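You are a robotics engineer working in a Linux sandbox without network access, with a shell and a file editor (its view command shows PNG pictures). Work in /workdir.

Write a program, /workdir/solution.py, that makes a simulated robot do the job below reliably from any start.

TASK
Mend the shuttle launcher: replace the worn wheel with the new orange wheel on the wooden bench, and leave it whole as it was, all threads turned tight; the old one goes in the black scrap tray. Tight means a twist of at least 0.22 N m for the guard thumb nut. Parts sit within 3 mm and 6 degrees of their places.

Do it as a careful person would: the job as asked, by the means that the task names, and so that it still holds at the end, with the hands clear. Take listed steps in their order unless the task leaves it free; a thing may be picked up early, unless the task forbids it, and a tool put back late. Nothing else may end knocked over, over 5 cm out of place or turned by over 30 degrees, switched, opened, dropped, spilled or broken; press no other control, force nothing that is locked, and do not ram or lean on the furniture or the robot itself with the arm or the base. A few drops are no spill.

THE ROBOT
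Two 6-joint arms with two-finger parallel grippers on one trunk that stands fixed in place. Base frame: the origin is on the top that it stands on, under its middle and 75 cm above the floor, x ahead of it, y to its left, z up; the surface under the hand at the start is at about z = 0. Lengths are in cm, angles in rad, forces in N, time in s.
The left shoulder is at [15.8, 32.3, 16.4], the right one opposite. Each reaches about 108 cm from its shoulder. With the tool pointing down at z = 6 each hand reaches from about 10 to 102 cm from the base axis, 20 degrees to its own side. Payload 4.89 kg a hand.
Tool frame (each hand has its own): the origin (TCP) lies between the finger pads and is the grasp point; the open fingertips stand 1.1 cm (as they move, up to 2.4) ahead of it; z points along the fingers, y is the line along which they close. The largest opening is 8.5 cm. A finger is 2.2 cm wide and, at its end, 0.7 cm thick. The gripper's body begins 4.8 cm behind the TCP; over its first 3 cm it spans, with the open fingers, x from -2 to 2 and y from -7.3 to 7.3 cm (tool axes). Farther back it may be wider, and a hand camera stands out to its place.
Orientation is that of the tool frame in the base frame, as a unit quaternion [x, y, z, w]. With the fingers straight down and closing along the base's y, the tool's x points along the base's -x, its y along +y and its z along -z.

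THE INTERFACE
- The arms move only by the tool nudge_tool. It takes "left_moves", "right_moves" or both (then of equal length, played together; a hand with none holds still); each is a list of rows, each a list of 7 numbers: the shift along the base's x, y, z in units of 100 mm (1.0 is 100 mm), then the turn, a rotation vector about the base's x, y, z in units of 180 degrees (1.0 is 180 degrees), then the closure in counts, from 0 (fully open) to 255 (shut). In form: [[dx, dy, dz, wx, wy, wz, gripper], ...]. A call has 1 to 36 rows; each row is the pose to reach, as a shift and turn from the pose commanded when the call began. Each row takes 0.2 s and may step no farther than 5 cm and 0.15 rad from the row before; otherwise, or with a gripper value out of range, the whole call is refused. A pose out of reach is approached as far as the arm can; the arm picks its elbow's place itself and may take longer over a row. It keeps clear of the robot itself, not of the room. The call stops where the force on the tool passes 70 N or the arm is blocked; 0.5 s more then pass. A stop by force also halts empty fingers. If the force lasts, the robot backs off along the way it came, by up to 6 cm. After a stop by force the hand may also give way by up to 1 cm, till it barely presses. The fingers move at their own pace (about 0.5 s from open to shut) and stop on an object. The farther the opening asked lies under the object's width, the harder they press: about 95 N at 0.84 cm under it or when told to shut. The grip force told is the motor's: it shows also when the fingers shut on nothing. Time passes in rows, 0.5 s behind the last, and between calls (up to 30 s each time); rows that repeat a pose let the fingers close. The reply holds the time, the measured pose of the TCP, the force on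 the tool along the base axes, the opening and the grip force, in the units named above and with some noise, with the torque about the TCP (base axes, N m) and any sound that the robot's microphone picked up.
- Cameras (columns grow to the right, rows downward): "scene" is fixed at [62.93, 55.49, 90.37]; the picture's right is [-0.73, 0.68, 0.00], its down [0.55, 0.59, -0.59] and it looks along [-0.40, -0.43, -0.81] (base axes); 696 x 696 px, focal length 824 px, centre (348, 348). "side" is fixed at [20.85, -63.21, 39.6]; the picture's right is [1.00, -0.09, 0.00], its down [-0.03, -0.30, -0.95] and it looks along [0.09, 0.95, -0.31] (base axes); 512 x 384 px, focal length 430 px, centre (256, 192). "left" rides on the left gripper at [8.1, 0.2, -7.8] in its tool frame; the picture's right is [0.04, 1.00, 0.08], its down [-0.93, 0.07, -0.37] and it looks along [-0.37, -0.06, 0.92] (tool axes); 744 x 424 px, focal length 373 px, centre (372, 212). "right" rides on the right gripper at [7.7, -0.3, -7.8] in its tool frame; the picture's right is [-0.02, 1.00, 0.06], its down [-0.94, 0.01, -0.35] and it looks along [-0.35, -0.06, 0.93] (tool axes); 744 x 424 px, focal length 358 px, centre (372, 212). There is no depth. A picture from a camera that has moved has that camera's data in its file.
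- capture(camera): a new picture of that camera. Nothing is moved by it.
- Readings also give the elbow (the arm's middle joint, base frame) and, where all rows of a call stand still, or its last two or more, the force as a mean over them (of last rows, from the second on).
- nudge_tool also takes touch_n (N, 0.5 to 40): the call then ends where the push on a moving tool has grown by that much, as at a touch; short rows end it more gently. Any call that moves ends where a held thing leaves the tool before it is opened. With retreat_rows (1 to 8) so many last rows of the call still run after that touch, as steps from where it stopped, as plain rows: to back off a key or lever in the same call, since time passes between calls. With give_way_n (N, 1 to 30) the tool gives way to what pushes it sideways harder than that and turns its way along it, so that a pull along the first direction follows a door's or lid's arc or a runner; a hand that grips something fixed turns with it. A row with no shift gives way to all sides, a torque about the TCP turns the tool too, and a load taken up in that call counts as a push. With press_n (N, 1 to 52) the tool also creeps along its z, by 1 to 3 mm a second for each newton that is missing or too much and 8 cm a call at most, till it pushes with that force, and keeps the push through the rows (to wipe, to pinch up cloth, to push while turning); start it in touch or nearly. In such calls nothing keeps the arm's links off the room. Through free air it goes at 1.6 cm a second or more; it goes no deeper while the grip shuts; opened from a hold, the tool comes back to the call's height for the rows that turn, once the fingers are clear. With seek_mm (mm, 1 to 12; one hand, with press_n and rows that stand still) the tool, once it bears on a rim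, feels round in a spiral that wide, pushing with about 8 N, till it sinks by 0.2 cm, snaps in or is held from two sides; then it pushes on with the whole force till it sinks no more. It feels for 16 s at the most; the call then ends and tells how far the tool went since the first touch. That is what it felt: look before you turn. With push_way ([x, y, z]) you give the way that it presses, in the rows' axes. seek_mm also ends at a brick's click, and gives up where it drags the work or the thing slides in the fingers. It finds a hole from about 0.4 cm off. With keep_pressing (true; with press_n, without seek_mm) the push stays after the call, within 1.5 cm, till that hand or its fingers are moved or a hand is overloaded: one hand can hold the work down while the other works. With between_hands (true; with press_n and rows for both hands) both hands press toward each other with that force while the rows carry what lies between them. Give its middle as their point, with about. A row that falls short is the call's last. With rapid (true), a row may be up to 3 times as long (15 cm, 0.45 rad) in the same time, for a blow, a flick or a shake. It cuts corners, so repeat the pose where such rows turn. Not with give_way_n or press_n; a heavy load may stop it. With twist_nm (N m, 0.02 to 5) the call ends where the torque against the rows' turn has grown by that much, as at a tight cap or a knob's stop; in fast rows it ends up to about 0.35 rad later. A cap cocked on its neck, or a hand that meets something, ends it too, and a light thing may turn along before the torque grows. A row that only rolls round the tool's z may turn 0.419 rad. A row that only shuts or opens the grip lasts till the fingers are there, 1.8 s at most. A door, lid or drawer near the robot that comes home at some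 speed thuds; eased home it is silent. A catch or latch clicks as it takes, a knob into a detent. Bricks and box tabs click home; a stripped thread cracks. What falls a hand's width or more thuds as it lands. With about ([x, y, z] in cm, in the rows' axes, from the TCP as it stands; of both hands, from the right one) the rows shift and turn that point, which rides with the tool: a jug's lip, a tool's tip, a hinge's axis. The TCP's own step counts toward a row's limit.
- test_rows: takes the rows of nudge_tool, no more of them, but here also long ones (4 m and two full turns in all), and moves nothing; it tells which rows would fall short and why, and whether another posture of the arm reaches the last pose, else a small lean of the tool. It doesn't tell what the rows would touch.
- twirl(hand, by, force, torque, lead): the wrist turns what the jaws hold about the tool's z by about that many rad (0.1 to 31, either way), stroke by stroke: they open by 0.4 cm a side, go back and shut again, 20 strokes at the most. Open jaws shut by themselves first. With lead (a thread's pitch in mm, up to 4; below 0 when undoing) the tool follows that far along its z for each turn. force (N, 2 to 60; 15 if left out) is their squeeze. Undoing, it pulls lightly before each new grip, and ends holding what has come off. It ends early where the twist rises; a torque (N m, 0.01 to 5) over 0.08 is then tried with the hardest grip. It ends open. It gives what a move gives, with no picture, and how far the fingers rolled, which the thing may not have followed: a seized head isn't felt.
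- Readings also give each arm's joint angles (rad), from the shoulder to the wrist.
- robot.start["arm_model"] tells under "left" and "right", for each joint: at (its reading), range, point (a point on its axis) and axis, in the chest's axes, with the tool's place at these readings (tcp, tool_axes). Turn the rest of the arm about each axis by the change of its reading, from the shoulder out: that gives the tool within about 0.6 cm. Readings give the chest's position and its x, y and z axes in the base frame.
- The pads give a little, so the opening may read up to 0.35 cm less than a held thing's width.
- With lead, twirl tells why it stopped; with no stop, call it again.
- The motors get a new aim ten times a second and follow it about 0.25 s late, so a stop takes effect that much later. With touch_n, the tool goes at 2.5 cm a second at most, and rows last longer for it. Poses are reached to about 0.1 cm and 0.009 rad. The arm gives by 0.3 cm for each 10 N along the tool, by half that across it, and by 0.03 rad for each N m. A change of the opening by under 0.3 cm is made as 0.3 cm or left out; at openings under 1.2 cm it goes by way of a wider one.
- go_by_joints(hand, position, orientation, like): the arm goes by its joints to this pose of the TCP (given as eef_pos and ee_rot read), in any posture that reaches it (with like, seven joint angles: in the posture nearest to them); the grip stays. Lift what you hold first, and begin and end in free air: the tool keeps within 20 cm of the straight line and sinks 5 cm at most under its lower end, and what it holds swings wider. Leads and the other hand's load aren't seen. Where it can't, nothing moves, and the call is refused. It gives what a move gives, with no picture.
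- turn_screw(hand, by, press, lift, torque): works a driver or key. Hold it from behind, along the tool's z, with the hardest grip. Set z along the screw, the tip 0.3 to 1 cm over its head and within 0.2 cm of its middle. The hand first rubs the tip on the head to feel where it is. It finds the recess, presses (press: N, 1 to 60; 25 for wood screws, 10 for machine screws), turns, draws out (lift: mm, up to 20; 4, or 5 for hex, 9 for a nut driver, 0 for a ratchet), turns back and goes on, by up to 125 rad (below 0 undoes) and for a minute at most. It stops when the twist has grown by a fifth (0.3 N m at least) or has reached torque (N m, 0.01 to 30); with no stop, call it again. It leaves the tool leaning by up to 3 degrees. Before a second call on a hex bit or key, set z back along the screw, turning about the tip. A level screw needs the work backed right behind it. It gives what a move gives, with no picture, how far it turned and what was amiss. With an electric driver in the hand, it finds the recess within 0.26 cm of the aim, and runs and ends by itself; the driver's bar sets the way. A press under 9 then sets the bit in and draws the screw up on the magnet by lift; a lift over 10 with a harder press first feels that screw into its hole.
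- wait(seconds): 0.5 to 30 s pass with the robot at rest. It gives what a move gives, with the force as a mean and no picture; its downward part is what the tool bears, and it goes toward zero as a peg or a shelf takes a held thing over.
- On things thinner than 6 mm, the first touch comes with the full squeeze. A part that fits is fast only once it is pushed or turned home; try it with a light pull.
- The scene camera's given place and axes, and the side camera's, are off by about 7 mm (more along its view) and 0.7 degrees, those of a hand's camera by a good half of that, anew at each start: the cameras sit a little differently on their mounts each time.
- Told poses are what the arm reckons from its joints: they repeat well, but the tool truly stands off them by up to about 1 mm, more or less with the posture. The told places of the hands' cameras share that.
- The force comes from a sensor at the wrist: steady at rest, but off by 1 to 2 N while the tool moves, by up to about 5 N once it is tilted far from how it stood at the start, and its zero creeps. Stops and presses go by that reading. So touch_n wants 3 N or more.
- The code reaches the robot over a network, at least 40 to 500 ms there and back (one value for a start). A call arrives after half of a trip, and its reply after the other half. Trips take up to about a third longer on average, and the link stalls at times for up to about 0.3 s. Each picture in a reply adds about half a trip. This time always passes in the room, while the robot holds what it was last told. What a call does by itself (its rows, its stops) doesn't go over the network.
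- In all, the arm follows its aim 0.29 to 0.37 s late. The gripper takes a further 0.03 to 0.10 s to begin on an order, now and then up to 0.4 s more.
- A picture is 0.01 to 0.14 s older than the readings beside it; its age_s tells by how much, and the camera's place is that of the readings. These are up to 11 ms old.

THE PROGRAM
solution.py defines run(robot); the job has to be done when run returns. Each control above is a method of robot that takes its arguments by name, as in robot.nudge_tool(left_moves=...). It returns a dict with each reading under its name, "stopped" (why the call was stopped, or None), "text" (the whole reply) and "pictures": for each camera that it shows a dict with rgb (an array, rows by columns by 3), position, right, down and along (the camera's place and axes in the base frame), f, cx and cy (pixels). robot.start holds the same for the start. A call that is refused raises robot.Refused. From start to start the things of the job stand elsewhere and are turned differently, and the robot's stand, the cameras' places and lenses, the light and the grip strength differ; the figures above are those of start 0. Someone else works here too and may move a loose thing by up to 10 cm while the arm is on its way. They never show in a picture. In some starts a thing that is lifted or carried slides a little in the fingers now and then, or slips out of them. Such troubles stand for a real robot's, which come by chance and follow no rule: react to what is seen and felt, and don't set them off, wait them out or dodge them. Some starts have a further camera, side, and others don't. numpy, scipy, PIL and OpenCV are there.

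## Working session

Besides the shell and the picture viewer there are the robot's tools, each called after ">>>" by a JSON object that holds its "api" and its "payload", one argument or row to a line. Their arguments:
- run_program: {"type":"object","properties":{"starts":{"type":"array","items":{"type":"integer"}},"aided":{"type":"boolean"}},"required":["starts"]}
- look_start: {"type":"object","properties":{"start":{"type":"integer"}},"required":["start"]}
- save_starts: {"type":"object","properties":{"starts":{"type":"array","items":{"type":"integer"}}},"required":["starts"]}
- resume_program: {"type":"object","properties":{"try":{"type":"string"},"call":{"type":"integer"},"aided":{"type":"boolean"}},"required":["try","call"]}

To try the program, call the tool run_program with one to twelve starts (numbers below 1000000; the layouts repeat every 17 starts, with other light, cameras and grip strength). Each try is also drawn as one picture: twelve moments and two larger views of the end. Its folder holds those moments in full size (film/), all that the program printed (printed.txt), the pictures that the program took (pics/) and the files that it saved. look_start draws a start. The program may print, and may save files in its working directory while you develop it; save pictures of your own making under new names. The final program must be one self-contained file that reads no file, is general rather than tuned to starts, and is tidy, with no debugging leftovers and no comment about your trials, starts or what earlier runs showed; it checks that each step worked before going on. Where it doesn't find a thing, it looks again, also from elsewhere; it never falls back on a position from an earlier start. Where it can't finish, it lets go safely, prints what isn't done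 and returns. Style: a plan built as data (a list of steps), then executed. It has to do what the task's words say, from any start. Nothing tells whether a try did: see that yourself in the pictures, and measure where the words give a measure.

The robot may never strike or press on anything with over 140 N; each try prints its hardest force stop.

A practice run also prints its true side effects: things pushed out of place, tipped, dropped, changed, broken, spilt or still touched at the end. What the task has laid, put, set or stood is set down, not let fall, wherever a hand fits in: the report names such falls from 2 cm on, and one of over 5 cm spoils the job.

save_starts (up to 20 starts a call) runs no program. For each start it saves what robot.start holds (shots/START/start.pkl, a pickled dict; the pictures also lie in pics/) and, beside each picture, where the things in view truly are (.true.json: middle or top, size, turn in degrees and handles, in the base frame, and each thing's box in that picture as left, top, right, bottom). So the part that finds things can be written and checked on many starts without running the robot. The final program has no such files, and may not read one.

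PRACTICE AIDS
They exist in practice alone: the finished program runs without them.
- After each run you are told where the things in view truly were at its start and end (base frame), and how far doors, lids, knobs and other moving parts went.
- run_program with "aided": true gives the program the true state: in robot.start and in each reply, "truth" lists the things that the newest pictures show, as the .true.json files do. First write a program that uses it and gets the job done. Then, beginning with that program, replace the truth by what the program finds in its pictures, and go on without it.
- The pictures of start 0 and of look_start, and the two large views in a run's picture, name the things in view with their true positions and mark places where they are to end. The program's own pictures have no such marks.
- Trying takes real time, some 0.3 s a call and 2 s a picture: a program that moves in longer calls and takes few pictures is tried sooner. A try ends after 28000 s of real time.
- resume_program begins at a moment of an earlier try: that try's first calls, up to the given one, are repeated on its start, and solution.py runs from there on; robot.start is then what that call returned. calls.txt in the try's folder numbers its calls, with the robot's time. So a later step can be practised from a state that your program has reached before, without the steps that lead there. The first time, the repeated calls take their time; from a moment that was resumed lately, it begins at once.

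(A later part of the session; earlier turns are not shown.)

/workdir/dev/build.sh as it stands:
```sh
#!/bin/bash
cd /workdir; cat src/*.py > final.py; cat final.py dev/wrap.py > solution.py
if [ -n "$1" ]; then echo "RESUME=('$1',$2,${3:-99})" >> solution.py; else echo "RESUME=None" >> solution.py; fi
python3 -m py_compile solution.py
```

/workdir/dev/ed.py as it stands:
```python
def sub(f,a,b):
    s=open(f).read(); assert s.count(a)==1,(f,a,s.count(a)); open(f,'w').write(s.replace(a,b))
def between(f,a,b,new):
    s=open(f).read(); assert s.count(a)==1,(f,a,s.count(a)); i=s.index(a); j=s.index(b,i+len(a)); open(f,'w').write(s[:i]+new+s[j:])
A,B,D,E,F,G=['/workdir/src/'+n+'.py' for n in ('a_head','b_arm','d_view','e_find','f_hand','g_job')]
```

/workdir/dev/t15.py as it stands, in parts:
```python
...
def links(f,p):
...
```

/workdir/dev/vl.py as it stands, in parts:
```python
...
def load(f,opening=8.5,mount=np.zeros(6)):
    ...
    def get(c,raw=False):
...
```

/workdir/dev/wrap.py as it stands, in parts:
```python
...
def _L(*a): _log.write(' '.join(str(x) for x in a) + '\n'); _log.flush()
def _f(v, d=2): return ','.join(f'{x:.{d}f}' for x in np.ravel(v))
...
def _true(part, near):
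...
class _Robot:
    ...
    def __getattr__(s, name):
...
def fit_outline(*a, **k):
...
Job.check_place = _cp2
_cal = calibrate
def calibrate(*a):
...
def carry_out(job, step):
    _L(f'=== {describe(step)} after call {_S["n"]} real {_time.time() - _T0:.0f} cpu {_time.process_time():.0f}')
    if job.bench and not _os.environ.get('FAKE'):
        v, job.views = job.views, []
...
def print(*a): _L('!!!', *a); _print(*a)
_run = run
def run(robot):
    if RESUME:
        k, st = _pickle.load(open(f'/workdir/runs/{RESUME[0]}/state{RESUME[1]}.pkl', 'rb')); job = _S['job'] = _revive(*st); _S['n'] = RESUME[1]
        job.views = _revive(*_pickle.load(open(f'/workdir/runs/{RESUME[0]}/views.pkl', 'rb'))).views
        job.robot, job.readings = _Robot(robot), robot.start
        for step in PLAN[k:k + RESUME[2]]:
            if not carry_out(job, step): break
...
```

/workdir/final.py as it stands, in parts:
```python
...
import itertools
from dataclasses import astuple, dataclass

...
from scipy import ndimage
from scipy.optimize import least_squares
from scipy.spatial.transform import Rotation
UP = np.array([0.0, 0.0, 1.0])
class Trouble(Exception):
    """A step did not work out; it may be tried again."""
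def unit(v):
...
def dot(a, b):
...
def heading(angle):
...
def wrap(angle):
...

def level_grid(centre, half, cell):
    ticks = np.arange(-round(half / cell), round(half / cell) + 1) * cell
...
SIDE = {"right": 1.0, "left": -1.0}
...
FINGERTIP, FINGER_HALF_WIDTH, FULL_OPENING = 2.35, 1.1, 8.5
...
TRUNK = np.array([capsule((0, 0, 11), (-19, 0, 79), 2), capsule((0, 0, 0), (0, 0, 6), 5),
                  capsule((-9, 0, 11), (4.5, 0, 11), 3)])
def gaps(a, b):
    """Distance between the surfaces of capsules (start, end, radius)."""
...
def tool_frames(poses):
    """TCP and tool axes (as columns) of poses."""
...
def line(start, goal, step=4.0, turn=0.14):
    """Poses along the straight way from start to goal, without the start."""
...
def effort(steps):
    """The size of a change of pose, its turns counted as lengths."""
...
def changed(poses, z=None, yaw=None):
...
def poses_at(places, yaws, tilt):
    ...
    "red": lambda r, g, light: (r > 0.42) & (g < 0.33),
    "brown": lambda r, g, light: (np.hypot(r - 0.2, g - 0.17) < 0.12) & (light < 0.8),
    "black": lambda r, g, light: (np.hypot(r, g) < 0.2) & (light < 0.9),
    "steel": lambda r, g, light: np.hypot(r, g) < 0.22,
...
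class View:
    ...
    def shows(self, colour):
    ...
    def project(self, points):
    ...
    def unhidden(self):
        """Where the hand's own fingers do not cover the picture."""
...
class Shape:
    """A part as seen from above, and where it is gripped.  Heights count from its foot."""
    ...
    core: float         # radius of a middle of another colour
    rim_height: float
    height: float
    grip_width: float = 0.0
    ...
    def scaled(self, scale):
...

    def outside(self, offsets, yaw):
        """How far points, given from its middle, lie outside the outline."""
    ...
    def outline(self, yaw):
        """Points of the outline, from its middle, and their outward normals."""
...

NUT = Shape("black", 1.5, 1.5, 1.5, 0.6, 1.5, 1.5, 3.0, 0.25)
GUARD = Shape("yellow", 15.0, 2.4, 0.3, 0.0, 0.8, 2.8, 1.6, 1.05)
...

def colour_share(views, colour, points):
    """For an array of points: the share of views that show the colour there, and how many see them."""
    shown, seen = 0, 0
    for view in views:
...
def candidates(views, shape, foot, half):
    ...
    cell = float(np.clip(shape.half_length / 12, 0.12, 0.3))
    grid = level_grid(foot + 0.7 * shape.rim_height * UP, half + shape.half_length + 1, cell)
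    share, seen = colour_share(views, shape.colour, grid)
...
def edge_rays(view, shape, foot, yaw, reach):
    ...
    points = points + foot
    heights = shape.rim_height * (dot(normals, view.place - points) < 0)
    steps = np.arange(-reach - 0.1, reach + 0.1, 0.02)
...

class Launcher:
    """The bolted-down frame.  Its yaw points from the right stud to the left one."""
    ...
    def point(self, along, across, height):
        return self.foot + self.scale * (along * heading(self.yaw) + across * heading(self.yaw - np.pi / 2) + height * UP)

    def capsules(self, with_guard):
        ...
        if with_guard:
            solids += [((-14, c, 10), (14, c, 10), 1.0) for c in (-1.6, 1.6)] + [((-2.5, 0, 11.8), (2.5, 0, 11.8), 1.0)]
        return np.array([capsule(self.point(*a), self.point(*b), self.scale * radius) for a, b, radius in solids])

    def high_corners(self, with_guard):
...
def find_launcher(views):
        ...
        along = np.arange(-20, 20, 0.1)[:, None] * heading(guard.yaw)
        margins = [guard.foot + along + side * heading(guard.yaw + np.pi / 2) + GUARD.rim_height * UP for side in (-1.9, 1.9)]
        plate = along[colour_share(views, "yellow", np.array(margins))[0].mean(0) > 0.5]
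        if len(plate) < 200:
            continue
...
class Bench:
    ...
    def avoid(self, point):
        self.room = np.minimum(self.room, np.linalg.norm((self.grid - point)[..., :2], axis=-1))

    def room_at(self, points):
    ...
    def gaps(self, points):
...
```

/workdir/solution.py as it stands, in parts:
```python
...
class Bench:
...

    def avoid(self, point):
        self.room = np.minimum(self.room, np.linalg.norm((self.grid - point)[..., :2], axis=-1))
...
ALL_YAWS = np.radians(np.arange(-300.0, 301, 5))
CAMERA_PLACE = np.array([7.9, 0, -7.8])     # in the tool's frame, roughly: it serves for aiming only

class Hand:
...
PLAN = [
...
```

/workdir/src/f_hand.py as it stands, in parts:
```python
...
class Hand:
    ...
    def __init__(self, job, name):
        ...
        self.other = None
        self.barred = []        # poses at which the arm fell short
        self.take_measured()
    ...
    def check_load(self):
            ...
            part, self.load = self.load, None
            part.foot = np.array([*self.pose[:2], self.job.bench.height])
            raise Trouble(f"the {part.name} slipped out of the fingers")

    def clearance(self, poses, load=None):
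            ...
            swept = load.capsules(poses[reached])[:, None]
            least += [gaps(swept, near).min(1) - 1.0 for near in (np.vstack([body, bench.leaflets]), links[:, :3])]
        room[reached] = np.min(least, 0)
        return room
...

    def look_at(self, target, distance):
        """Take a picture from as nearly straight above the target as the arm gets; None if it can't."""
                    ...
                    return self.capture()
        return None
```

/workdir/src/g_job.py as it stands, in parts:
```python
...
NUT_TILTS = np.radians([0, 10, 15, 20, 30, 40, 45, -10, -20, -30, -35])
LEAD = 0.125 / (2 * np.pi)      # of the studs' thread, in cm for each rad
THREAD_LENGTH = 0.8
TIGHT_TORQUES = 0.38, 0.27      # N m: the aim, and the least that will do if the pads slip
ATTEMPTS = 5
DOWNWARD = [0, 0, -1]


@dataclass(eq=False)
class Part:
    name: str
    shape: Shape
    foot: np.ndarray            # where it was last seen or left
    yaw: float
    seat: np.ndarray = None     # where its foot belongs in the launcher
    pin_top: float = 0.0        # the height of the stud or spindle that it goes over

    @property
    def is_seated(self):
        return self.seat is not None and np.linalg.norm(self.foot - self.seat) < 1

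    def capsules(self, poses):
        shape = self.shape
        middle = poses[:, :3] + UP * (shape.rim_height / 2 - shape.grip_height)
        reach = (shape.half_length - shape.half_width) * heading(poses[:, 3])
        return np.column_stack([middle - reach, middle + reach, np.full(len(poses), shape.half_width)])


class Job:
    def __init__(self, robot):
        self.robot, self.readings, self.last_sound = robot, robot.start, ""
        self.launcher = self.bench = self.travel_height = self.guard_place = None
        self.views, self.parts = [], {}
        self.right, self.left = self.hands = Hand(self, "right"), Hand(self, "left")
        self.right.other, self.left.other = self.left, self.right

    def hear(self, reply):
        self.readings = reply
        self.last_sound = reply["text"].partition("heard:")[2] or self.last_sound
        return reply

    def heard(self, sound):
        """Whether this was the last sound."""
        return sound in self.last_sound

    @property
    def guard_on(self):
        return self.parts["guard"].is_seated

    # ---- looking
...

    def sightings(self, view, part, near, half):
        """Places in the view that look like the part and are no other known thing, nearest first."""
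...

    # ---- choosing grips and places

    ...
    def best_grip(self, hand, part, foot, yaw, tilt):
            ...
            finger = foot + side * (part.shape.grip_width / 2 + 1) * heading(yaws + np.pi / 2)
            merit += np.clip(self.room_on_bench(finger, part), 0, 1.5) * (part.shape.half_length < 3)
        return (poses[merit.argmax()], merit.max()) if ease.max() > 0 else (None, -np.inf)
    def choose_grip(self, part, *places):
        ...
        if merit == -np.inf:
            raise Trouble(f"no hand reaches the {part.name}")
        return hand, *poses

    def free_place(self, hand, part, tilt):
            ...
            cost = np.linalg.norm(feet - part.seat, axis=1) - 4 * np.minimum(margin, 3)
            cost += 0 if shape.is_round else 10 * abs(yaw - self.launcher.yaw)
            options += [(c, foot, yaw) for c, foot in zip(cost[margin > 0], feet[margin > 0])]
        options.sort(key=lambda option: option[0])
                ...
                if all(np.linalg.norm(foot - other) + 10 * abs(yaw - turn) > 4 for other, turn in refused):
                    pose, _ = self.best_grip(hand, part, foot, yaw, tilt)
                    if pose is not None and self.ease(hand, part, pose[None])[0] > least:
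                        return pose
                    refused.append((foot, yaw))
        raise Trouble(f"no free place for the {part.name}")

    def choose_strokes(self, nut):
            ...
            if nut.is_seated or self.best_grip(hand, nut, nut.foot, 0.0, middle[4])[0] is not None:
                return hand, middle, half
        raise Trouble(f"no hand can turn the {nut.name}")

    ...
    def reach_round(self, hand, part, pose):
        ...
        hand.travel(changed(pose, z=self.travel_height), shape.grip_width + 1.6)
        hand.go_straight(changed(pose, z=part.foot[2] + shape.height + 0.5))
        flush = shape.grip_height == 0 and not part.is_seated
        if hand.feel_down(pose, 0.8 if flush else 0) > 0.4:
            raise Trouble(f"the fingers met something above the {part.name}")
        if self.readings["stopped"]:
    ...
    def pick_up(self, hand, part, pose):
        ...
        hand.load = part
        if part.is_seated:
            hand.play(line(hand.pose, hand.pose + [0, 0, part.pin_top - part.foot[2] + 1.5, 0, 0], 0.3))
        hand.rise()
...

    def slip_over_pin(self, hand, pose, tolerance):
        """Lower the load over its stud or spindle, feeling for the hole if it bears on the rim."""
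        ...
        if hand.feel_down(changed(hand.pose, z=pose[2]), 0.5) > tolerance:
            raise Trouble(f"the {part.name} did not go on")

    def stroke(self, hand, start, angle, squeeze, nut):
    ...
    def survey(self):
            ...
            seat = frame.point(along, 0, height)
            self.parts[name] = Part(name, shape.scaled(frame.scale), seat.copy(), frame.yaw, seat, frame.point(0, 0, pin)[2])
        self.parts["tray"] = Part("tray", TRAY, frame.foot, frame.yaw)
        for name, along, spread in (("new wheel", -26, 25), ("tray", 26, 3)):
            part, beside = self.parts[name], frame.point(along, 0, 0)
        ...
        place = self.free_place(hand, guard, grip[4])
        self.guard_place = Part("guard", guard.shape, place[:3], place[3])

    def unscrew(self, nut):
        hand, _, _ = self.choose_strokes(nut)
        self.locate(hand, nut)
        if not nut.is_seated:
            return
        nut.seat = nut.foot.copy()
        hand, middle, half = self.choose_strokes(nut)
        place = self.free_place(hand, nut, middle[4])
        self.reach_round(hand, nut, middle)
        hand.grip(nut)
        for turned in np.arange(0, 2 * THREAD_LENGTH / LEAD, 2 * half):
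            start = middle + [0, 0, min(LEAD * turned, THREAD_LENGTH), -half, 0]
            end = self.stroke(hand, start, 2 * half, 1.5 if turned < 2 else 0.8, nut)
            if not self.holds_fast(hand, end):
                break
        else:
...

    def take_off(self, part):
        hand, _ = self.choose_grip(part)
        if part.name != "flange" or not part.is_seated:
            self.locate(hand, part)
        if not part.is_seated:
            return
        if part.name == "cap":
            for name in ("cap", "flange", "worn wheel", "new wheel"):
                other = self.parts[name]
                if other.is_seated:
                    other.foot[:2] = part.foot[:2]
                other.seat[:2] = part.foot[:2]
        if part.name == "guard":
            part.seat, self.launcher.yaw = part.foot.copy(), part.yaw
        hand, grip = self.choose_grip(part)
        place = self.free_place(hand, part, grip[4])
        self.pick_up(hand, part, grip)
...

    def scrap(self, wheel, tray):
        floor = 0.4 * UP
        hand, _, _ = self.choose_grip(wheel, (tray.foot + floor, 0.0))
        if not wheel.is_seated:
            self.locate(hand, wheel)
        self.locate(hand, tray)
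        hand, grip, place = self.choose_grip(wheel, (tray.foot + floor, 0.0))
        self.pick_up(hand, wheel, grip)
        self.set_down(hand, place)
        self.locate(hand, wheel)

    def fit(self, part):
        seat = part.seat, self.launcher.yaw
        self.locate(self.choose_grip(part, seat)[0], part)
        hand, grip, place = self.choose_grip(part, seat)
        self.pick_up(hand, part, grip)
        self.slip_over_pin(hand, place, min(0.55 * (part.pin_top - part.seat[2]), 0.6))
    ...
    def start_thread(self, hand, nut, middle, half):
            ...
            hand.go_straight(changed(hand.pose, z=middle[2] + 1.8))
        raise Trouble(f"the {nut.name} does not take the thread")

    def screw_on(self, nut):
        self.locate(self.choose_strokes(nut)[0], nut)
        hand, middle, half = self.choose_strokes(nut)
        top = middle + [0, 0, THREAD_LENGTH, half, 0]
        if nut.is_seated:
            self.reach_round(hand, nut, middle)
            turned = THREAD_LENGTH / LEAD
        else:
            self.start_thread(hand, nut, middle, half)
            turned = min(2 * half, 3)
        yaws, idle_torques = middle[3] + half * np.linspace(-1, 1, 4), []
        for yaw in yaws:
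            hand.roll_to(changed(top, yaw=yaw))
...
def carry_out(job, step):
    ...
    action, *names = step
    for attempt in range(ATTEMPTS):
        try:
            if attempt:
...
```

View /workdir/v/a.jpg

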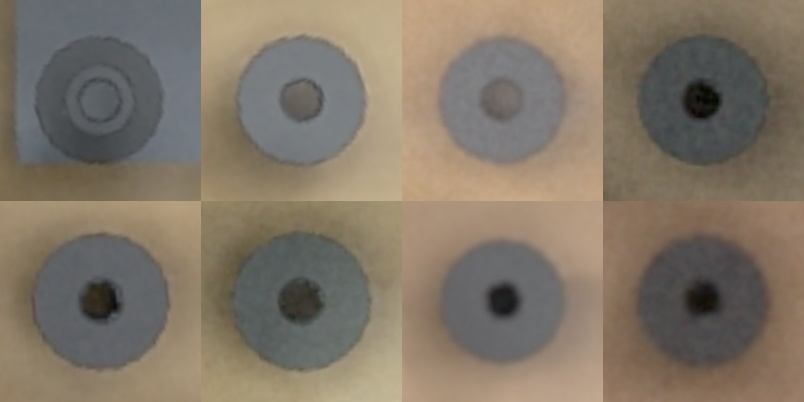

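```bash
cd /workdir && cp -r src bak/src1 && python3 - <<'EOF'
import glob,re,collections,numpy as np
S=collections.defaultdict(list)
for d in glob.glob('runs/019*')+glob.glob('runs/023*'):
    prev=''
    for l in open(d+'/log.txt'):
        m=re.match(r' +SEEN ([a-z ]+) (\S+) .* off (\S+)',l)
        if m:
            f=re.search(r'share (\S+) over (\S+)',prev); e=np.array(m[3].split(','),float)
            S[m[1].split()[-1]+(' seat' if float(m[2].split(',')[2])>2 else '')].append((float(f[1]),float(f[2]),np.hypot(*e[:2]),e[2]))
        prev=l
for k,v in S.items():
    v=np.array(v); print(k,len(v),'share',np.sort(v[:,0])[:4],'over',v[:,1].min(),v[:,1].max(),'xy',np.sort(v[:,2])[-3:].round(2),'z',v[:,3].min(),np.sort(v[:,3])[-2:])
EOF
grep -h '"wheel guard"\|thumb nut' -A3 shots/0/pics/000_scene.true.json | head -5 | cut -c1-600; cat dev/t9.py | head -40
```

```text
nut seat 53 share [0.82 0.85 0.86 0.86] over -0.03 0.0 xy [0.14 0.14 0.2 ] z -0.2 [0.15 0.15]
guard seat 17 share [0.93 0.93 0.94 0.99] over -0.03 0.01 xy [0.12 0.14 0.23] z -0.19 [0.09 0.1 ]
cap seat 16 share [0.96 0.99 1.   1.  ] over -0.02 -0.01 xy [0.08 0.09 0.09] z -0.17 [0.06 0.07]
tray 15 share [0.4  0.45 0.52 0.62] over -0.34 0.13 xy [0.86 0.92 1.24] z -0.22 [0.   0.03]
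wheel 29 share [0.62 0.62 0.64 0.71] over -0.16 0.03 xy [0.13 0.14 0.15] z -0.23 [0.04 0.24]
flange 14 share [1. 1. 1. 1.] over -0.06 -0.02 xy [0.11 0.13 0.13] z -0.22 [-0.02  0.03]
cap 19 share [0.68 0.85 0.89 0.96] over -0.08 -0.01 xy [0.1  0.14 0.15] z -0.26 [0.03 0.08]
guard 16 share [0.75 0.95 0.98 0.99] over -0.05 -0.0 xy [0.16 0.21 3.56] z -0.22 [0.04 9.92]
nut 27 share [0.81 0.92 0.92 0.93] over -0.03 0.02 xy [0.11 0.15 0.17] z -0.25 [0.08 0.08]
{"time_s": 0.0, "things": [{"name": "wheel guard", "centre": [27.6, 12.0, 11.6], "size": [30.7, 4.9, 2.9], "yaw": -92.0, "tilt": 0, "foot_top_z": [10.1, 13.0], "box": [229, 283, 426, 467]}, {"name": "orange wheel", "centre": [21.5, -10.5, 1.8], "size": [9.2, 9.2, 3.7], "yaw": 129.0, "tilt": 0, "foot_top_z": [0.0, 3.7], "box": [217, 261, 283, 317]}, {"name": "wheel flange", "centre": [27.9, 17.8, 7.4], "size": [4.1, 4.1, 0.8], "yaw": -92.0, "tilt": 0, "foot_top_z": [6.9, 7.8], "box": [336, 411, 354, 429]}, {"name": "orange wheel", "centre": [27.4, 6.2, 5.1], "size": [9.2, 9.2, 3.7], "yaw": -92.
exec(open('/workdir/dev/vl.py').read())
import truthlib as T, tr
def mkjob(run):
    class R: start=T.start(0); Refused=KeyError
    job=Job(R()); vs=views(run,'right'); it=iter(vs)
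    job.right.travel=lambda *a:None; job.right.capture=lambda:next(it)
    job.left.pose,job.right.pose=REST_POSE['left'],REST_POSE['right']
    global SURVEY_POSES; SURVEY_POSES=[(0,0,0,0,0)]*len(vs)
    job.survey(); return job
def px(b,p): c=(np.array(p)-b.grid[0,0])[:2]/b.CELL*3; return int(c[1]),int(c[0])
if __name__=='__main__':
  ims=[]
  for run in sys.argv[1:]:
    t=time.time(); job=mkjob(run); b=job.bench; i=int(run.split('start')[1])%17
    print(run,i,'t',round(time.time()-t,1),'new',job.parts['new wheel'].foot,'tray',job.parts['tray'].foot,[t['c'] for t in tr.alltruth(i,'scrap tray')])
    acc=0;n=0
    for v in job.views:
        u=v.sample(v.unhidden(),b.grid); acc=acc+v.sample(v.rgb,b.grid)*u[...,None]; n=n+u
    im=(acc/np.maximum(n,1)[...,None]); im[b.room>0]=im[b.room>0]*0.7+[0,70,0]
    im=cv2.resize(im.astype(np.uint8),None,fx=3,fy=3,interpolation=0)
    for c in b.leaflets: cv2.line(im,px(b,c[:3]),px(b,c[3:6]),(0,0,255),1)
    for l in tr.alltruth(i,'leaflet'):
        w,d,h=l['size']; a=heading(np.radians(l['yaw'])); n=heading(np.radians(l['yaw']+90))
        cv2.polylines(im,[np.array([px(b,l['c']+s*a*w/2+u*n*d/2) for s,u in((1,1),(1,-1),(-1,-1),(-1,1))])],True,(255,0,255))
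    for name in ('right nut','left nut','guard','cap','flange'):
        p=job.parts[name]; t=time.time()
        if 'nut' in name: hand,g,half=job.choose_strokes(p)
        else: hand,g=job.choose_grip(p); half=0
        pl=job.free_place(hand,p,g[4]); p.foot,p.yaw=pl[:3]-p.shape.grip_height*UP,pl[3]
        print('  ',name,hand.name,np.degrees([g[3],g[4],2*half]).round(),pl[:2],np.degrees(pl[3]).round(),round(time.time()-t,1))
        cv2.polylines(im,[np.array([px(b,p.foot+q) for q in p.shape.outline(p.yaw)[0]])],True,(255,255,255))
    hand,g,pl=job.choose_grip(job.parts['worn wheel'],(job.parts['tray'].foot+0.4*UP,0.)); print('   scrap',hand.name,np.degrees([g[3],g[4],pl[3]]))
    w=job.parts['new wheel']; hand,g,pl=job.choose_grip(w,(w.seat,0.)); print('   new',hand.name,np.degrees([g[3],g[4],pl[3]]))
    ims.append(im[130:650,60:])
  while len(ims)%2: ims.append(ims[0]*0)
  cv2.imwrite('v/a.jpg',np.vstack([np.hstack(ims[k:k+2]) for k in range(0,len(ims),2)])[...,::-1])
```

```bash
cd /workdir && cat > dev/e30.py <<'EOF'
import sys; sys.path.insert(0,'/workdir/dev')
from ed import *
sub(A,'from scipy.optimize import least_squares','from scipy.optimize import differential_evolution, least_squares')
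sub(A,'from dataclasses import astuple, dataclass','from dataclasses import astuple, dataclass, field')
sub(A,'''def level_grid(''','''def level_distance(a, b):
    return np.linalg.norm((a - b)[..., :2], axis=-1)


def level_grid(''')
sub(D,'''    "brown": lambda r, g, light: (np.hypot(r - 0.2, g - 0.17) < 0.12) & (light < 0.8),\n''','')
sub(E,'''    rim_height: float
''','''    rim_foot: float
    rim_top: float
''')
sub(E,'''    def outside(self, offsets, yaw):''','''    @property
    def is_small(self):
        return self.half_length < 2.6

    @property
    def rim_middle(self):
        return (self.rim_foot + self.rim_top) / 2

    def outside(self, offsets, yaw):''')
between(E,'NUT = Shape(','\n\ndef colour_share','''NUT = Shape("black", 1.5, 1.5, 1.5, 0.6, 0.3, 1.5, 1.5, 3.0, 0.25)
GUARD = Shape("yellow", 15.0, 2.4, 0.3, 0.8, 0.0, 0.8, 2.8, 1.6, 1.05)
CAP = Shape("red", 1.2, 1.2, 1.2, 0.0, 0.0, 1.7, 1.7, 2.4, 0.3)
FLANGE = Shape("steel", 2.0, 2.0, 2.0, 0.8, 0.0, 0.8, 0.8, 4.0, 0.0)
NEW_WHEEL = Shape("orange", 4.5, 4.5, 4.5, 3.3, 0.0, 2.0, 3.6, 3.6, 2.2)
WORN_WHEEL = Shape("steel", 3.3, 3.3, 3.3, 0.0, 2.0, 2.0, 3.6, 3.6, 2.2)      # its disc: the tyre looks like the wood
TRAY = Shape("black", 7.4, 6.9, 1.2, 0.0, 0.0, 2.7, 2.7)
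''')
sub(E,'level_grid(foot + 0.7 * shape.rim_height * UP,','level_grid(foot + (shape.rim_middle + shape.rim_top) / 2 * UP,')
sub(E,'heights = shape.rim_height * (dot(normals, view.place - points) < 0)','heights = np.where(dot(normals, view.place - points) < 0, shape.rim_top, shape.rim_foot)')
sub(E,'''        margins = [guard.foot + along + side * heading(guard.yaw + np.pi / 2) + GUARD.rim_height * UP for side in (-1.9, 1.9)]
        plate = along[colour_share(views, "yellow", np.array(margins))[0].mean(0) > 0.5]
''','''        top, across = guard.foot + along + GUARD.rim_top * UP, 1.9 * heading(guard.yaw + np.pi / 2)
        plate = along[colour_share(views, "yellow", np.array([top - across, top + across]))[0].mean(0) > 0.5]
''')
sub(E,'''class Launcher:''','''def fit_attitude(views, shape, foot, yaw):
    """Lay the shape, whichever way, so that it covers its colour in all views.

    Gives the middle of its rim, its axes, and how well it covers (1 at best).
    """
    rim = shape.outline(0.0)[0][::2]
    solid = np.vstack([rim + (height - shape.rim_middle) * UP for height in (shape.rim_foot, shape.rim_top)])
    masks = [view.shows(shape.colour) for view in views]
    gains = [np.float32(2 * (ndimage.binary_fill_holes(mask) if shape.core else mask) - 1) * view.unhidden()
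             for view, mask in zip(views, masks)]

    def axes(state):
        return (Rotation.from_rotvec([0, 0, yaw + state[5]]) * Rotation.from_rotvec([*state[3:5], 0])).as_matrix()

    def silhouettes(state):
        points = foot + shape.rim_middle * UP + state[:3] + solid @ axes(state).T
        return [cv2.fillConvexPoly(np.zeros(view.light.shape, np.uint8),
                                   cv2.convexHull(np.int32(16 * view.project(points))), 1, shift=4) for view in views]

    def uncovered(state):
        return -sum(cv2.mean(gain, mask)[0] * cv2.countNonZero(mask) for gain, mask in zip(gains, silhouettes(state)))

    play = 1 + 0.3 * shape.half_length
    limits = np.array([play, play, play + 1, *((1.7, 1.7, 0) if shape.is_round else (1.2, 0.7, 0.3))])
    state = differential_evolution(uncovered, list(zip(-limits, limits)), x0=0 * limits, popsize=10, maxiter=120,
                                   tol=0.001, polish=False, seed=0).x
    match = np.median([cv2.mean(gain, mask)[0] - cv2.mean(gain, cv2.dilate(mask, np.ones((15, 15))) - mask)[0]
                       for gain, mask in zip(gains, silhouettes(state))]) / 2
    return foot + shape.rim_middle * UP + state[:3], axes(state), match


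class Launcher:''')
sub(E,'''        return self.foot + self.scale * (along * heading(self.yaw) + across * heading(self.yaw - np.pi / 2) + height * UP)
''','''        offset = along * heading(self.yaw) + across * heading(self.yaw - np.pi / 2) + height * UP
        return self.foot + self.scale * offset

    def could_bear(self, foot):
        """Whether a thing with its foot here could rest on the bench or the launcher."""
        return foot[2] < self.foot[2] + 2 or GUARD.outside(foot - self.foot, self.yaw) < 9
''')
sub(E,'''            solids += [((-14, c, 10), (14, c, 10), 1.0) for c in (-1.6, 1.6)] + [((-2.5, 0, 11.8), (2.5, 0, 11.8), 1.0)]
''','''            solids += [((-14, c, 10), (14, c, 10), 1.0) for c in (-1.6, 1.6)]
            solids += [((-2.5, 0, 11.8), (2.5, 0, 11.8), 1.0)]
''')
sub(E,'np.linalg.norm((self.grid - point)[..., :2], axis=-1)','level_distance(self.grid, point)')

# hand
sub(F,'''            part.foot = np.array([*self.pose[:2], self.job.bench.height])
''','''            part.foot, part.axis = np.array([*self.pose[:2], self.job.bench.height]), UP
            part.is_lost = part.has_fallen = True
''')
sub(F,'''            least += [gaps(swept, near).min(1) - 1.0 for near in (np.vstack([body, bench.leaflets]), links[:, :3])]
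''','''            least += [gaps(swept, near).min(1) - berth
                      for near, berth in ((body, 3.6), (links[:, :3], 3.6), (np.vstack([TRUNK, bench.leaflets]), 1.0))]
''')

# job
between(G,'@dataclass(eq=False)\nclass Part:','class Job:','''@dataclass(eq=False)
class Part:
    name: str
    shape: Shape
    foot: np.ndarray            # where it was last seen or left
    yaw: float
    hand: Hand                  # the one that works on it at the launcher
    tilt: float = 0.0           # of that hand
    seat: np.ndarray = None     # where its foot belongs in the launcher
    pin_top: float = 0.0        # the height of the stud or spindle that it goes over
    axis: np.ndarray = field(default_factory=UP.copy)
    is_lost: bool = False       # it fell and has not been seen since
    has_fallen: bool = False    # so it may be upside down
    is_awkward: bool = False    # it stands where its hand cannot take it

    @property
    def is_seated(self):
        return self.seat is not None and np.linalg.norm(self.foot - self.seat) < 1 and self.axis[2] == 1

    def capsules(self, poses):
        shape = self.shape
        middle = poses[:, :3] + UP * (shape.rim_middle - shape.grip_height)
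        reach = (shape.half_length - shape.half_width) * heading(poses[:, 3])
        return np.column_stack([middle - reach, middle + reach, np.full(len(poses), shape.half_width)])

    def righting_grips(self, tilt):
        """Poses that hold the part as it lies, and the tilts that then turn it up by a right angle at most."""
        shape = self.shape
        yaws = ALL_YAWS if shape.is_round else self.yaw + np.pi * np.arange(-2, 3)
        if shape.is_round:
            yaws = yaws[abs(heading(yaws + np.pi / 2) @ self.axis) < 0.12]
        turn = np.clip(wrap(np.arctan2(heading(yaws) @ self.axis, self.axis[2]) - 0.3) + 0.3, -np.pi / 2, np.pi / 2)
        half_grip = (shape.height - shape.grip_height) / 2
        depth = np.interp(np.hypot(*self.axis[:2]), [0, 1], [half_grip, max(shape.grip_width / 2 - 0.3, 1)])
        places = self.foot + (shape.height - half_grip) * self.axis - depth * UP
        return poses_at(places + 0.8 * np.sin(turn)[:, None] * heading(yaws), yaws, tilt), tilt - turn


''')
sub(G,'''        return self.parts["guard"].is_seated
''','''        return self.parts["guard"].is_seated or self.parts["guard"].is_lost
''')
between(G,'    def sightings(self','    # ---- choosing grips','''    def is_other_thing(self, part, foot):
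        """Whether what looks like the part here is known to be something else."""
        if part.seat is None or level_distance(foot, part.seat) < 1.5:
            return False
        others = [other.foot for other in self.parts.values() if other is not part and other.shape.is_round]
        if part.shape.is_round and level_distance(np.array([*others, self.sound_spindle]), foot).min() < 1.5:
            return True
        return part.shape.is_small and any(score > 0.5 and level_distance(old, foot) < 1
                                           for old, _, score in candidates(self.views, part.shape, foot, 1))

    def sightings(self, views, part, near, half, heights):
        """Places round the given one that look like the part, best first."""
        found = [place for z in heights for place in candidates(views, part.shape, np.array([*near[:2], z]), half)
                 if level_distance(place[0], near) < 1.4 * half and self.launcher.could_bear(place[0])]
        return ((foot, yaw) for foot, yaw, _ in sorted(found, key=lambda place: -place[2])
                if not self.is_other_thing(part, foot))

    def check_place(self, hand, part, near):
        """Look straight down at a place; if the part lies flat there, note exactly where."""
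        shape = part.shape
        view = hand.look_at(near + shape.rim_top * UP, 16 + 1.4 * shape.half_length)
        if view is None:
            return False
        guesses = list(itertools.islice(self.sightings([view], part, near, 3, [near[2]]), 2))
        enough, leeway = (0.35, 1) if shape == TRAY else (0.78 if part.is_lost else 0.6, 0.1 + 0.02 * shape.half_width)
        for foot, yaw in guesses + [(near, part.yaw)] * shape.is_round:
            fit = fit_outline([view], shape, foot, yaw)
            if fit.share > enough and abs(fit.oversize) < leeway:
                part.foot, part.yaw = fit.foot, fit.yaw
                return True
        return False

    def examine(self, hand, part, near):
        """Look at a place from several sides; if the part lies there in any way, note where and how."""
        shape = part.shape
        slants = [np.zeros(3), *(0.38 * heading(angle) for angle in (0.5, 2.6, 4.7))]
        views = [hand.look_at(near, 20 + 1.4 * shape.half_length, slant) for slant in slants]
        views = [view for view in views if view]
        if len(views) < 2:
            return False
        for foot, yaw in itertools.islice(self.sightings(views, part, near, 6, self.bench.height + np.arange(13)), 2):
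            middle, axes, match = fit_attitude(views, shape, foot, yaw)
            axis = UP if abs(axes[2, 2]) > 0.985 else np.copysign(1, axes[:, 2] @ part.axis) * axes[:, 2]
            if match > 0.6 and not self.is_other_thing(part, middle - shape.rim_middle * UP):
                part.foot, part.axis = middle - shape.rim_middle * axis, axis
                part.yaw = np.arctan2(axes[1, 0], axes[0, 0])
                if self.stands_well(part):
                    part.foot[2] = part.seat[2] if part.is_seated else self.bench.height
                    self.check_place(hand, part, part.foot)
                return True
        return False

    def likely_places(self, part):
        """Where to look for the part, and with which hand: where it was left, then whatever looks like it."""
        yield part.hand, part.foot
        last = np.array([*part.foot[:2], self.bench.height])
        for hand in (part.hand, part.hand.other):
            self.bring_in(hand)
            tried = []
            for shift in SEARCH_SHIFTS:
                near = last + [*shift, 0]
                view = hand.look_at(near, 42)
                places = self.sightings([view], part, near, 24, last[2] + np.array([0, 4, 8, 11])) if view else []
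                untried = (foot for foot, _ in places if all(level_distance(foot, old) > 4 for old in tried))
                for foot in itertools.islice(untried, 3):
                    tried.append(foot)
                    yield hand, foot

    def find(self, part):
        self.bring_in(part.hand)
        lies_flat = part.is_lost or self.stands_well(part)
        found = lies_flat and self.check_place(part.hand, part, part.seat if part.is_lost else part.foot)
        for hand, near in [] if found else self.likely_places(part):
            if part.shape != TRAY and self.examine(hand, part, near):
                break
            if self.check_place(hand, part, np.array([*near[:2], self.bench.height])):
                part.axis = UP
                break
        else:
            if not found:
                raise Trouble(f"cannot find the {part.name}")
        part.is_lost = False

    def stands_well(self, part):
        return part.is_seated or (part.axis[2] == 1 and abs(part.foot[2] - self.bench.height) < 0.7)

    def locate(self, part):
        """Find the part, and see to it that it stands upright in its seat or handy on the bench."""
        for _ in range(5):
            self.find(part)
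            if self.stands_well(part) and not part.is_awkward:
                return
            self.put_right(part)
        raise Trouble(f"cannot stand the {part.name} up")

''')
sub(G,'(part.shape.half_length < 3)','part.shape.is_small')
sub(G,'''            raise Trouble(f"no hand reaches the {part.name}")
        return hand, *poses
''','''            part.is_awkward = not part.is_seated
            raise Trouble(f"no hand reaches the {part.name}")
        part.hand, part.tilt = hand, poses[0][4]
        return hand, *poses

    def choose_righting(self, part):
        """The hand and pose that take the part as it lies, and the tilt at which to set it down."""
        choices = []
        posts = self.launcher.capsules(self.guard_on)[1:]
        for hand, tilt in itertools.product(self.hands, RIGHTING_TILTS):
            poses, end_tilts = part.righting_grips(tilt)
            ease = self.ease(hand, None, poses)
            merit = np.interp(ease, [0, 1, 3], [-8, 1, 3]) - 3 * abs(end_tilts) - 4 * (hand is not part.hand)
            for side in (-1, 1):
                tips = poses[:, :3] + side * (part.shape.grip_width / 2 + 1.1) * heading(poses[:, 3] + np.pi / 2)
                fingers = np.column_stack([tips + UP, tips + 15 * UP, np.ones(len(tips))])
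                merit += 3 * np.minimum(gaps(fingers[:, None], posts).min(1), 0.5)
                merit += np.clip(self.room_on_bench(tips, part), 0, 1.5)
            fits = (ease > 0) & (end_tilts > RIGHTING_TILTS[0] - 0.01) & (end_tilts < RIGHTING_TILTS[-1] + 0.01)
            choices += [(m, hand, pose, end) for m, pose, end in zip(merit[fits], poses[fits], end_tilts[fits])]
        if not choices:
            raise Trouble(f"no hand reaches the {part.name}")
        return max(choices, key=lambda choice: choice[0])[1:]
''')
sub(G,'''            cost += 0 if shape.is_round else 10 * abs(yaw - self.launcher.yaw)
''','''            cost += -3 * np.minimum(self.bench.room_at(feet), 12) if shape.is_round else 10 * abs(yaw - self.launcher.yaw)
''')
sub(G,'''                    pose, _ = self.best_grip(hand, part, foot, yaw, tilt)
                    if pose is not None and self.ease(hand, part, pose[None])[0] > least:
                        return pose
''','''                    pose, _ = self.best_grip(hand, part, foot, yaw, tilt)
                    if (pose is not None and self.ease(hand, part, pose[None])[0] > least
                            and self.best_grip(part.hand, part, foot, yaw, part.tilt)[0] is not None):
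                        return pose
''')
sub(G,'''                return hand, middle, half
        raise Trouble''','''                nut.hand, nut.tilt = hand, middle[4]
                return hand, middle, half
        nut.is_awkward = not nut.is_seated
        raise Trouble''')
sub(G,'''        hand.go_straight(changed(pose, z=part.foot[2] + shape.height + 0.5))
        flush = shape.grip_height == 0 and not part.is_seated
        if hand.feel_down(pose, 0.8 if flush else 0) > 0.4:
''','''        if part.is_seated or not part.has_fallen:
            hand.go_straight(changed(pose, z=part.foot[2] + shape.height + 0.5))
        flush = shape.grip_height == 0 and not part.is_seated
        if hand.feel_down(pose, 0.8 if flush else 0) > (0.4 if self.stands_well(part) else 0.6):
            hand.barred.append(pose)
''')
sub(G,'''        if part.is_seated:
            hand.play(line(hand.pose, hand.pose + [0, 0, part.pin_top''','''        if level_distance(part.foot, part.seat) < 1.5:
            hand.play(line(hand.pose, hand.pose + [0, 0, part.pin_top''')
sub(G,'''    def slip_over_pin(self''','''    def put_right(self, part):
        """Take the part as it lies and set it on the open bench, turned toward upright."""
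        hand, grip, tilt = self.choose_righting(part)
        place = self.free_place(hand, part, tilt)
        self.pick_up(hand, part, grip)
        self.set_down(hand, place)
        axis = tool_frames(place)[1] @ tool_frames(grip)[1].T @ part.axis
        part.axis, part.is_awkward = UP if axis[2] > 0.85 else axis, False

    def slip_over_pin(self''')
sub(G,'''            raise Trouble(f"the {part.name} did not go on")
''','''            self.refuses_to_go_on(part)

    def refuses_to_go_on(self, part):
        """Put the part back; if it has fallen before, take it to be upside down."""
        self.recover()
        if part.has_fallen and part.shape.is_small:
            part.axis = -UP
        raise Trouble(f"the {part.name} does not go on")
''')
sub(G,'''        raise Trouble(f"the {nut.name} does not take the thread")
''','''        self.refuses_to_go_on(nut)
''')
sub(G,'''            axis = UP if abs(axes[2, 2]) > 0.985 else np.copysign(1, axes[:, 2] @ part.axis) * axes[:, 2]
''','''            axis = UP if abs(axes[2, 2]) > 0.985 else axes[:, 2]
            axis = np.copysign(1, axis @ part.axis) * axis
''')
sub(G,'''            self.parts[name] = Part(name, shape.scaled(frame.scale), seat.copy(), frame.yaw, seat, frame.point(0, 0, pin)[2])
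        self.parts["tray"] = Part("tray", TRAY, frame.foot, frame.yaw)
''','''            self.parts[name] = Part(name, shape.scaled(frame.scale), seat.copy(), frame.yaw, self.right,
                                    seat=seat, pin_top=frame.point(0, 0, pin)[2])
        self.parts["tray"] = Part("tray", TRAY, frame.foot, frame.yaw, self.right)
        self.sound_spindle = frame.point(-spindle, 0, 0)
''')
sub(G,'Part("guard", guard.shape, place[:3], place[3])','Part("guard", guard.shape, place[:3], place[3], hand)')
sub(G,'self.travel_height = self.guard_place = None','self.travel_height = self.guard_place = self.sound_spindle = None')
sub(G,'''        hand, _, _ = self.choose_strokes(nut)
        self.locate(hand, nut)
        if not nut.is_seated:
            return
        nut.seat = nut.foot.copy()
''','''        if nut.is_seated:
            self.choose_strokes(nut)
        self.locate(nut)
        if not nut.is_seated:
            return
        if not nut.has_fallen:
            nut.seat = nut.foot.copy()
''')
between(G,'    def take_off(self, part):','''        hand, grip = self.choose_grip(part)
        place = self.free''','''    def take_off(self, part):
        if part.name != "flange" or not part.is_seated:
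            self.locate(part)
        if not part.is_seated:
            return
        if part.name == "cap" and not part.has_fallen:
            for name in ("cap", "flange", "worn wheel", "new wheel"):
                other = self.parts[name]
                if other.is_seated:
                    other.foot[:2] = part.foot[:2]
                other.seat[:2] = part.foot[:2]
        if part.name == "guard" and not part.has_fallen:
            part.seat, self.launcher.yaw = part.foot.copy(), part.yaw
''')
between(G,'    def scrap(self, wheel, tray):','''        hand, grip, place = self.choose_grip(part, seat)''','''    def scrap(self, wheel, tray):
        if not wheel.is_seated:
            self.locate(wheel)
        self.find(tray)
        hand, grip, place = self.choose_grip(wheel, (tray.foot + TRAY_FLOOR * UP, 0.0))
        self.pick_up(hand, wheel, grip)
        self.set_down(hand, place)
        self.find(wheel)
        self.find(tray)
        if tray.shape.outside(wheel.foot - tray.foot, tray.yaw) > -2 or not self.stands_well(wheel):
            raise Trouble(f"the {wheel.name} does not lie in the tray")

    def fit(self, part):
        seat = part.seat, self.launcher.yaw
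        self.locate(part)
''')
sub(G,'''        self.locate(self.choose_strokes(nut)[0], nut)
''','''        self.locate(nut)
''')
sub(G,'''            self.reach_round(hand, nut, middle)
            turned = THREAD_LENGTH / LEAD
''','''            self.reach_round(hand, nut, middle)
            hand.grip(nut)
            if not self.holds_fast(hand, middle):
                hand.load = nut
                raise Trouble(f"the {nut.name} lies loose on its stud")
            turned = THREAD_LENGTH / LEAD
''')
sub(G,'ATTEMPTS = 5\n','''TRAY_FLOOR = 0.4
ATTEMPTS = 8
''')
sub(G,'LEAD = 0.125','''RIGHTING_TILTS = np.radians(np.arange(-35, 56, 10))
SEARCH_SHIFTS = (0, 0), (10, -18), (-12, -18), (-12, 0), (-12, 18), (10, 18), (0, -40), (0, 40)
LEAD = 0.125''')
sub(G,'''    for attempt in range(ATTEMPTS):
''','''    for hand in job.hands:
        hand.barred.clear()
    for attempt in range(ATTEMPTS):
''')
between(F,'    def look_at(self','        return None','''    def look_at(self, target, distance, slant=0):
        """Take a picture from above the target, as nearly with this slant as the arm gets; None if it can't."""
        inward = unit((np.array([35, -35 * SIDE[self.name], 0]) - target) * [1, 1, 0])
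        for retreat in (0, 0.15, 0.3):
            way = UP + slant + retreat * inward
            poses = self.viewpoints(target + distance * way, (0, 15, 30))
            sight = -way @ tool_frames(poses)[1]
            poses = poses[(sight[:, 0] < -0.1 * sight[:, 2]) & (sight[:, 0] > -0.62 * sight[:, 2])]
            for pose in sorted(poses, key=lambda pose: effort(pose - self.pose))[:6:3]:
                if self.route(pose):
                    self.travel(pose, FULL_OPENING)
                    return self.capture()
''')
sub(F,'# poses at which the arm fell short','# poses at which the arm fell short or met something')
EOF
python3 dev/e30.py && dev/build.sh && grep -n rim_height src/*.py; grep -n "def find(self" -A18 src/g_job.py | head -5
```

```text
161:    def find(self, part):
162-        self.bring_in(part.hand)
163-        lies_flat = part.is_lost or self.stands_well(part)
164-        found = lies_flat and self.check_place(part.hand, part, part.seat if part.is_lost else part.foot)
165-        for hand, near in [] if found else self.likely_places(part):
```

```bash
cd /workdir && cat > dev/e31.py <<'EOF'
import sys; sys.path.insert(0,'/workdir/dev')
from ed import *
sub(F,'''            sight = -way @ tool_frames(poses)[1]
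            poses = poses[(sight[:, 0] < -0.1 * sight[:, 2]) & (sight[:, 0] > -0.62 * sight[:, 2])]
''','''            x, _, z = (way @ tool_frames(poses)[1]).T
            poses = poses[abs(np.arctan2(x, -z) - CAMERA_DIP) < 0.32]
''')
sub(F,'''CAMERA_PLACE = np.array([7.9, 0, -7.8])     # in the tool's frame, roughly: it serves for aiming only''','''CAMERA_PLACE, CAMERA_DIP = np.array([7.9, 0, -7.8]), 0.35       # in the tool's frame, roughly: for aiming only''')
sub(G,'''np.linalg.norm(self.foot - self.seat) < 1 and self.axis[2] == 1''','''np.linalg.norm((self.foot - self.seat) * [1, 1, 2]) < 1 and self.axis[2] == 1''')
between(G,'    def find(self, part):','    def stands_well','''    def spot(self, hand, part, near):
        """Whether the part is found near a place, by its colour or else by its edges."""
        if part.shape != TRAY and self.examine(hand, part, near):
            return True
        flat_places = [part.seat] if part.has_fallen and level_distance(near, part.seat) < 4 else []
        return any(self.check_place(hand, part, place) for place in [*flat_places, self.bench.under(near)])

    def find(self, part):
        self.bring_in(part.hand)
        if part.has_fallen or not self.check_place(part.hand, part, part.foot):
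            if not any(self.spot(hand, part, near) for hand, near in self.likely_places(part)):
                raise Trouble(f"cannot find the {part.name}")
        part.is_lost = False

''')
sub(G,'part.foot, part.yaw = fit.foot, fit.yaw','part.foot, part.yaw, part.axis = fit.foot, fit.yaw, UP')
sub(G,'last = np.array([*part.foot[:2], self.bench.height])','last = self.bench.under(part.foot)')
sub(F,'np.array([*self.pose[:2], self.job.bench.height]), UP','self.job.bench.under(self.pose), UP')
sub(E,'''    def avoid(self''','''    def under(self, point):
        return np.array([*point[:2], self.height])

    def avoid(self''')
sub(G,'''        hand, grip, tilt = self.choose_righting(part)
''','''        part.has_fallen |= not self.stands_well(part)
        hand, grip, tilt = self.choose_righting(part)
''')
W='/workdir/dev/wrap.py'
sub(W,'_cal = calibrate','''_fa = fit_attitude
def fit_attitude(*a):
    t = _time.process_time(); m, ax, q = _fa(*a); _L(f'   attitude {a[1].colour} from {_f(a[2])} middle {_f(m)} axis {_f(ax[:, 2])} match {q:.2f} views {len(a[0])} cpu {_time.process_time() - t:.0f}'); return m, ax, q
_fi = Job.find
def _fi2(s, part):
    _fi(s, part)
    if part.has_fallen: _L('   FOUND', part.name, _f(part.foot), f'lean {np.degrees(np.arccos(part.axis[2])):.0f}', _true(part, part.foot + (part.axis - UP) * part.shape.height / 2))
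Job.find = _fi2
_nu = Hand.nudge
def _nu2(s, poses, **o):
    # fault injection of my own: open the fingers on the way
    D = _S.get('drop')
    if D and s.load and not o and _S['step'] in D and s.pose[2] > s.load.foot[2] + 0.1:
        k = D[_S['step']]
        if k >= len(poses): D[_S['step']] -= len(poses)
        else:
            del D[_S['step']]; poses = np.array(poses)[np.minimum(np.arange(k + 3), len(poses) - 1)]
            real = s.job.robot.__getattr__('nudge_tool')
            def loose(**kw):
                for row in kw[f'{s.name}_moves'][k:]: row[6] = 255 * (1 - (s.load.shape.grip_width + 0.4) / 8.5)
                return real(**kw)
            s.job.robot.nudge_tool = loose; _nu(s, poses); del s.job.robot.nudge_tool
            _L('   INJECTED DROP', s.load.name)
            return _nu(s, poses[-1:].repeat(4, 0))
    return _nu(s, poses, **o)
Hand.nudge = _nu2
_cal = calibrate''')
sub(W,"    if job.bench and not _os","    _S['step'] = describe(step)\n    if job.bench and not _os")
sub(W,"def run(robot):\n","""def run(robot):
    if DROPS:
        g = np.random.default_rng(int(robot.start['pictures']['scene']['f'] * 1000))
        steps = [describe(s) for s in PLAN if len(s) > 1 and s[0] is not Job.press_home]
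        _S['drop'] = DROPS if isinstance(DROPS, dict) else {s: int(g.integers(3, 18) + (20 if 'scrap' in s else 8 if 'take' in s else 0)) for s in steps if g.random() < DROPS}; _L('drops', _S['drop'])
""")
sub('/workdir/dev/build.sh','python3 -m','echo "DROPS=${DROPS:-0}" >> solution.py\npython3 -m')
sub('/workdir/dev/t9.py','else: hand,g=job.choose_grip(p); half=0','else: hand,g=job.choose_grip(p); half=0')
EOF
python3 dev/e31.py && dev/build.sh && sed -i 's/vs=views(run,.right.)/vs=views(run,"right")[:9]/' dev/t9.py && python3 dev/t9.py runs/023_start{19,22,23,27} runs/023_start{31,33} 2>&1 | cut -c1-150
```

```text
runs/023_start19 2 t 7.3 new [23.41  7.49  0.03] tray [19.69 62.14  0.03] [array([21. , 62. ,  1.3])]
   right nut right [ 62.   0. 335.] [ 8. 18.] 0.0 0.6
   left nut right [100. -30. 100.] [39.5 12. ] -90.0 0.6
   guard right [-85.   0.   0.] [41. 36.] -85.0 0.3
   cap right [-10.   0.   0.] [12.5 25.5] 50.0 0.3
   flange right [-50.   0.   0.] [ 2. 24.] 30.0 0.4
   scrap left [20. 30. 10.]
   new right [  0.   0. -40.]
runs/023_start22 5 t 6.5 new [ 9.02 17.15 -0.16] tray [22.81 64.83 -0.16] [array([23.6, 65.1,  1.2])]
   right nut right [ 65.   0. 340.] [21.5 15. ] 40.0 0.5
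   left nut right [102. -35.  75.] [27.5 15. ] 150.0 0.6
   guard right [87.  0.  0.] [35.  19.5] 87.0 0.2
   cap right [-70.  10.   0.] [-2.5 24. ] -20.0 0.3
   flange right [-50.  10.   0.] [50.  3.] -50.0 0.4
   scrap left [-20.  40. -30.]
   new right [  0.  10. -50.]
runs/023_start23 6 t 7.9 new [ 22.97 -15.48  -0.35] tray [26.02 35.82 -0.35] [array([26. , 35.6,  1. ])]
   right nut right [ 48.   0. 335.] [ 3.5 21. ] 0.0 0.7
   left nut right [ 62.   0. 335.] [ 9.5 25.5] 120.0 0.6
   guard right [88.  0.  0.] [ 38. -12.] -82.0 0.3
   cap right [-20.   0.   0.] [36.5  9. ] 0.0 0.5
   flange right [-60.   0.   0.] [ 50.  -22.5] 0.0 0.6
   scrap right [-40.   0.  10.]
   new right [50. 10. 30.]
runs/023_start27 10 t 6.1 new [33.67  6.77 -0.81] tray [26.68 58.33 -0.81] [array([26.6, 58.3,  0.5])]
   right nut right [ 58.   0. 335.] [20.  6.] -10.0 0.6
   left nut right [ 95. -10. 140.] [ 8. 21.] -10.0 0.5
   guard right [91.  0.  0.] [39.5 28.5] -89.0 0.2
   cap right [20.  0.  0.] [ 0.5 25.5] 50.0 0.4
   flange right [-70.   0.   0.] [15.5 -7.5] 20.0 0.4
   scrap left [-40.  30. -10.]
   new right [  0.   0. -40.]
runs/023_start31 14 t 7.8 new [14.44 15.03 -0.44] tray [17.81 68.34 -0.44] [array([17.8, 68.5,  0.8])]
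   right nut right [ 65.   0. 340.] [ 2.  22.5] 0.0 0.7
   left nut left [-32.  45.  65.] [23. 21.] -40.0 0.9
   guard right [-84.  40.   0.] [26. 12.] 46.0 0.2
   cap right [30.  0.  0.] [ 9.5 25.5] 60.0 0.3
   flange right [120.   0.   0.] [38. 12.] 20.0 0.4
   scrap left [-50.  20.  60.]
   new right [  0.   0. -70.]
runs/023_start33 16 t 6.4 new [18.42 -6.19 -0.39] tray [27.59 45.35 -0.39] [array([26.7, 43.9,  1. ])]
   right nut right [ 50.   0. 340.] [ 6.5 19.5] 0.0 0.6
   left nut right [ 62.   0. 335.] [12.5 25.5] 130.0 0.5
   guard right [87.  0.  0.] [ 39.5 -13.5] -33.0 0.2
   cap right [-20.   0.   0.] [12.5 13.5] 0.0 0.3
   flange right [60.  0.  0.] [38. -3.] 0.0 0.4
   scrap right [ 20.  20. -60.]
   new right [ 20.   0. -40.]
```

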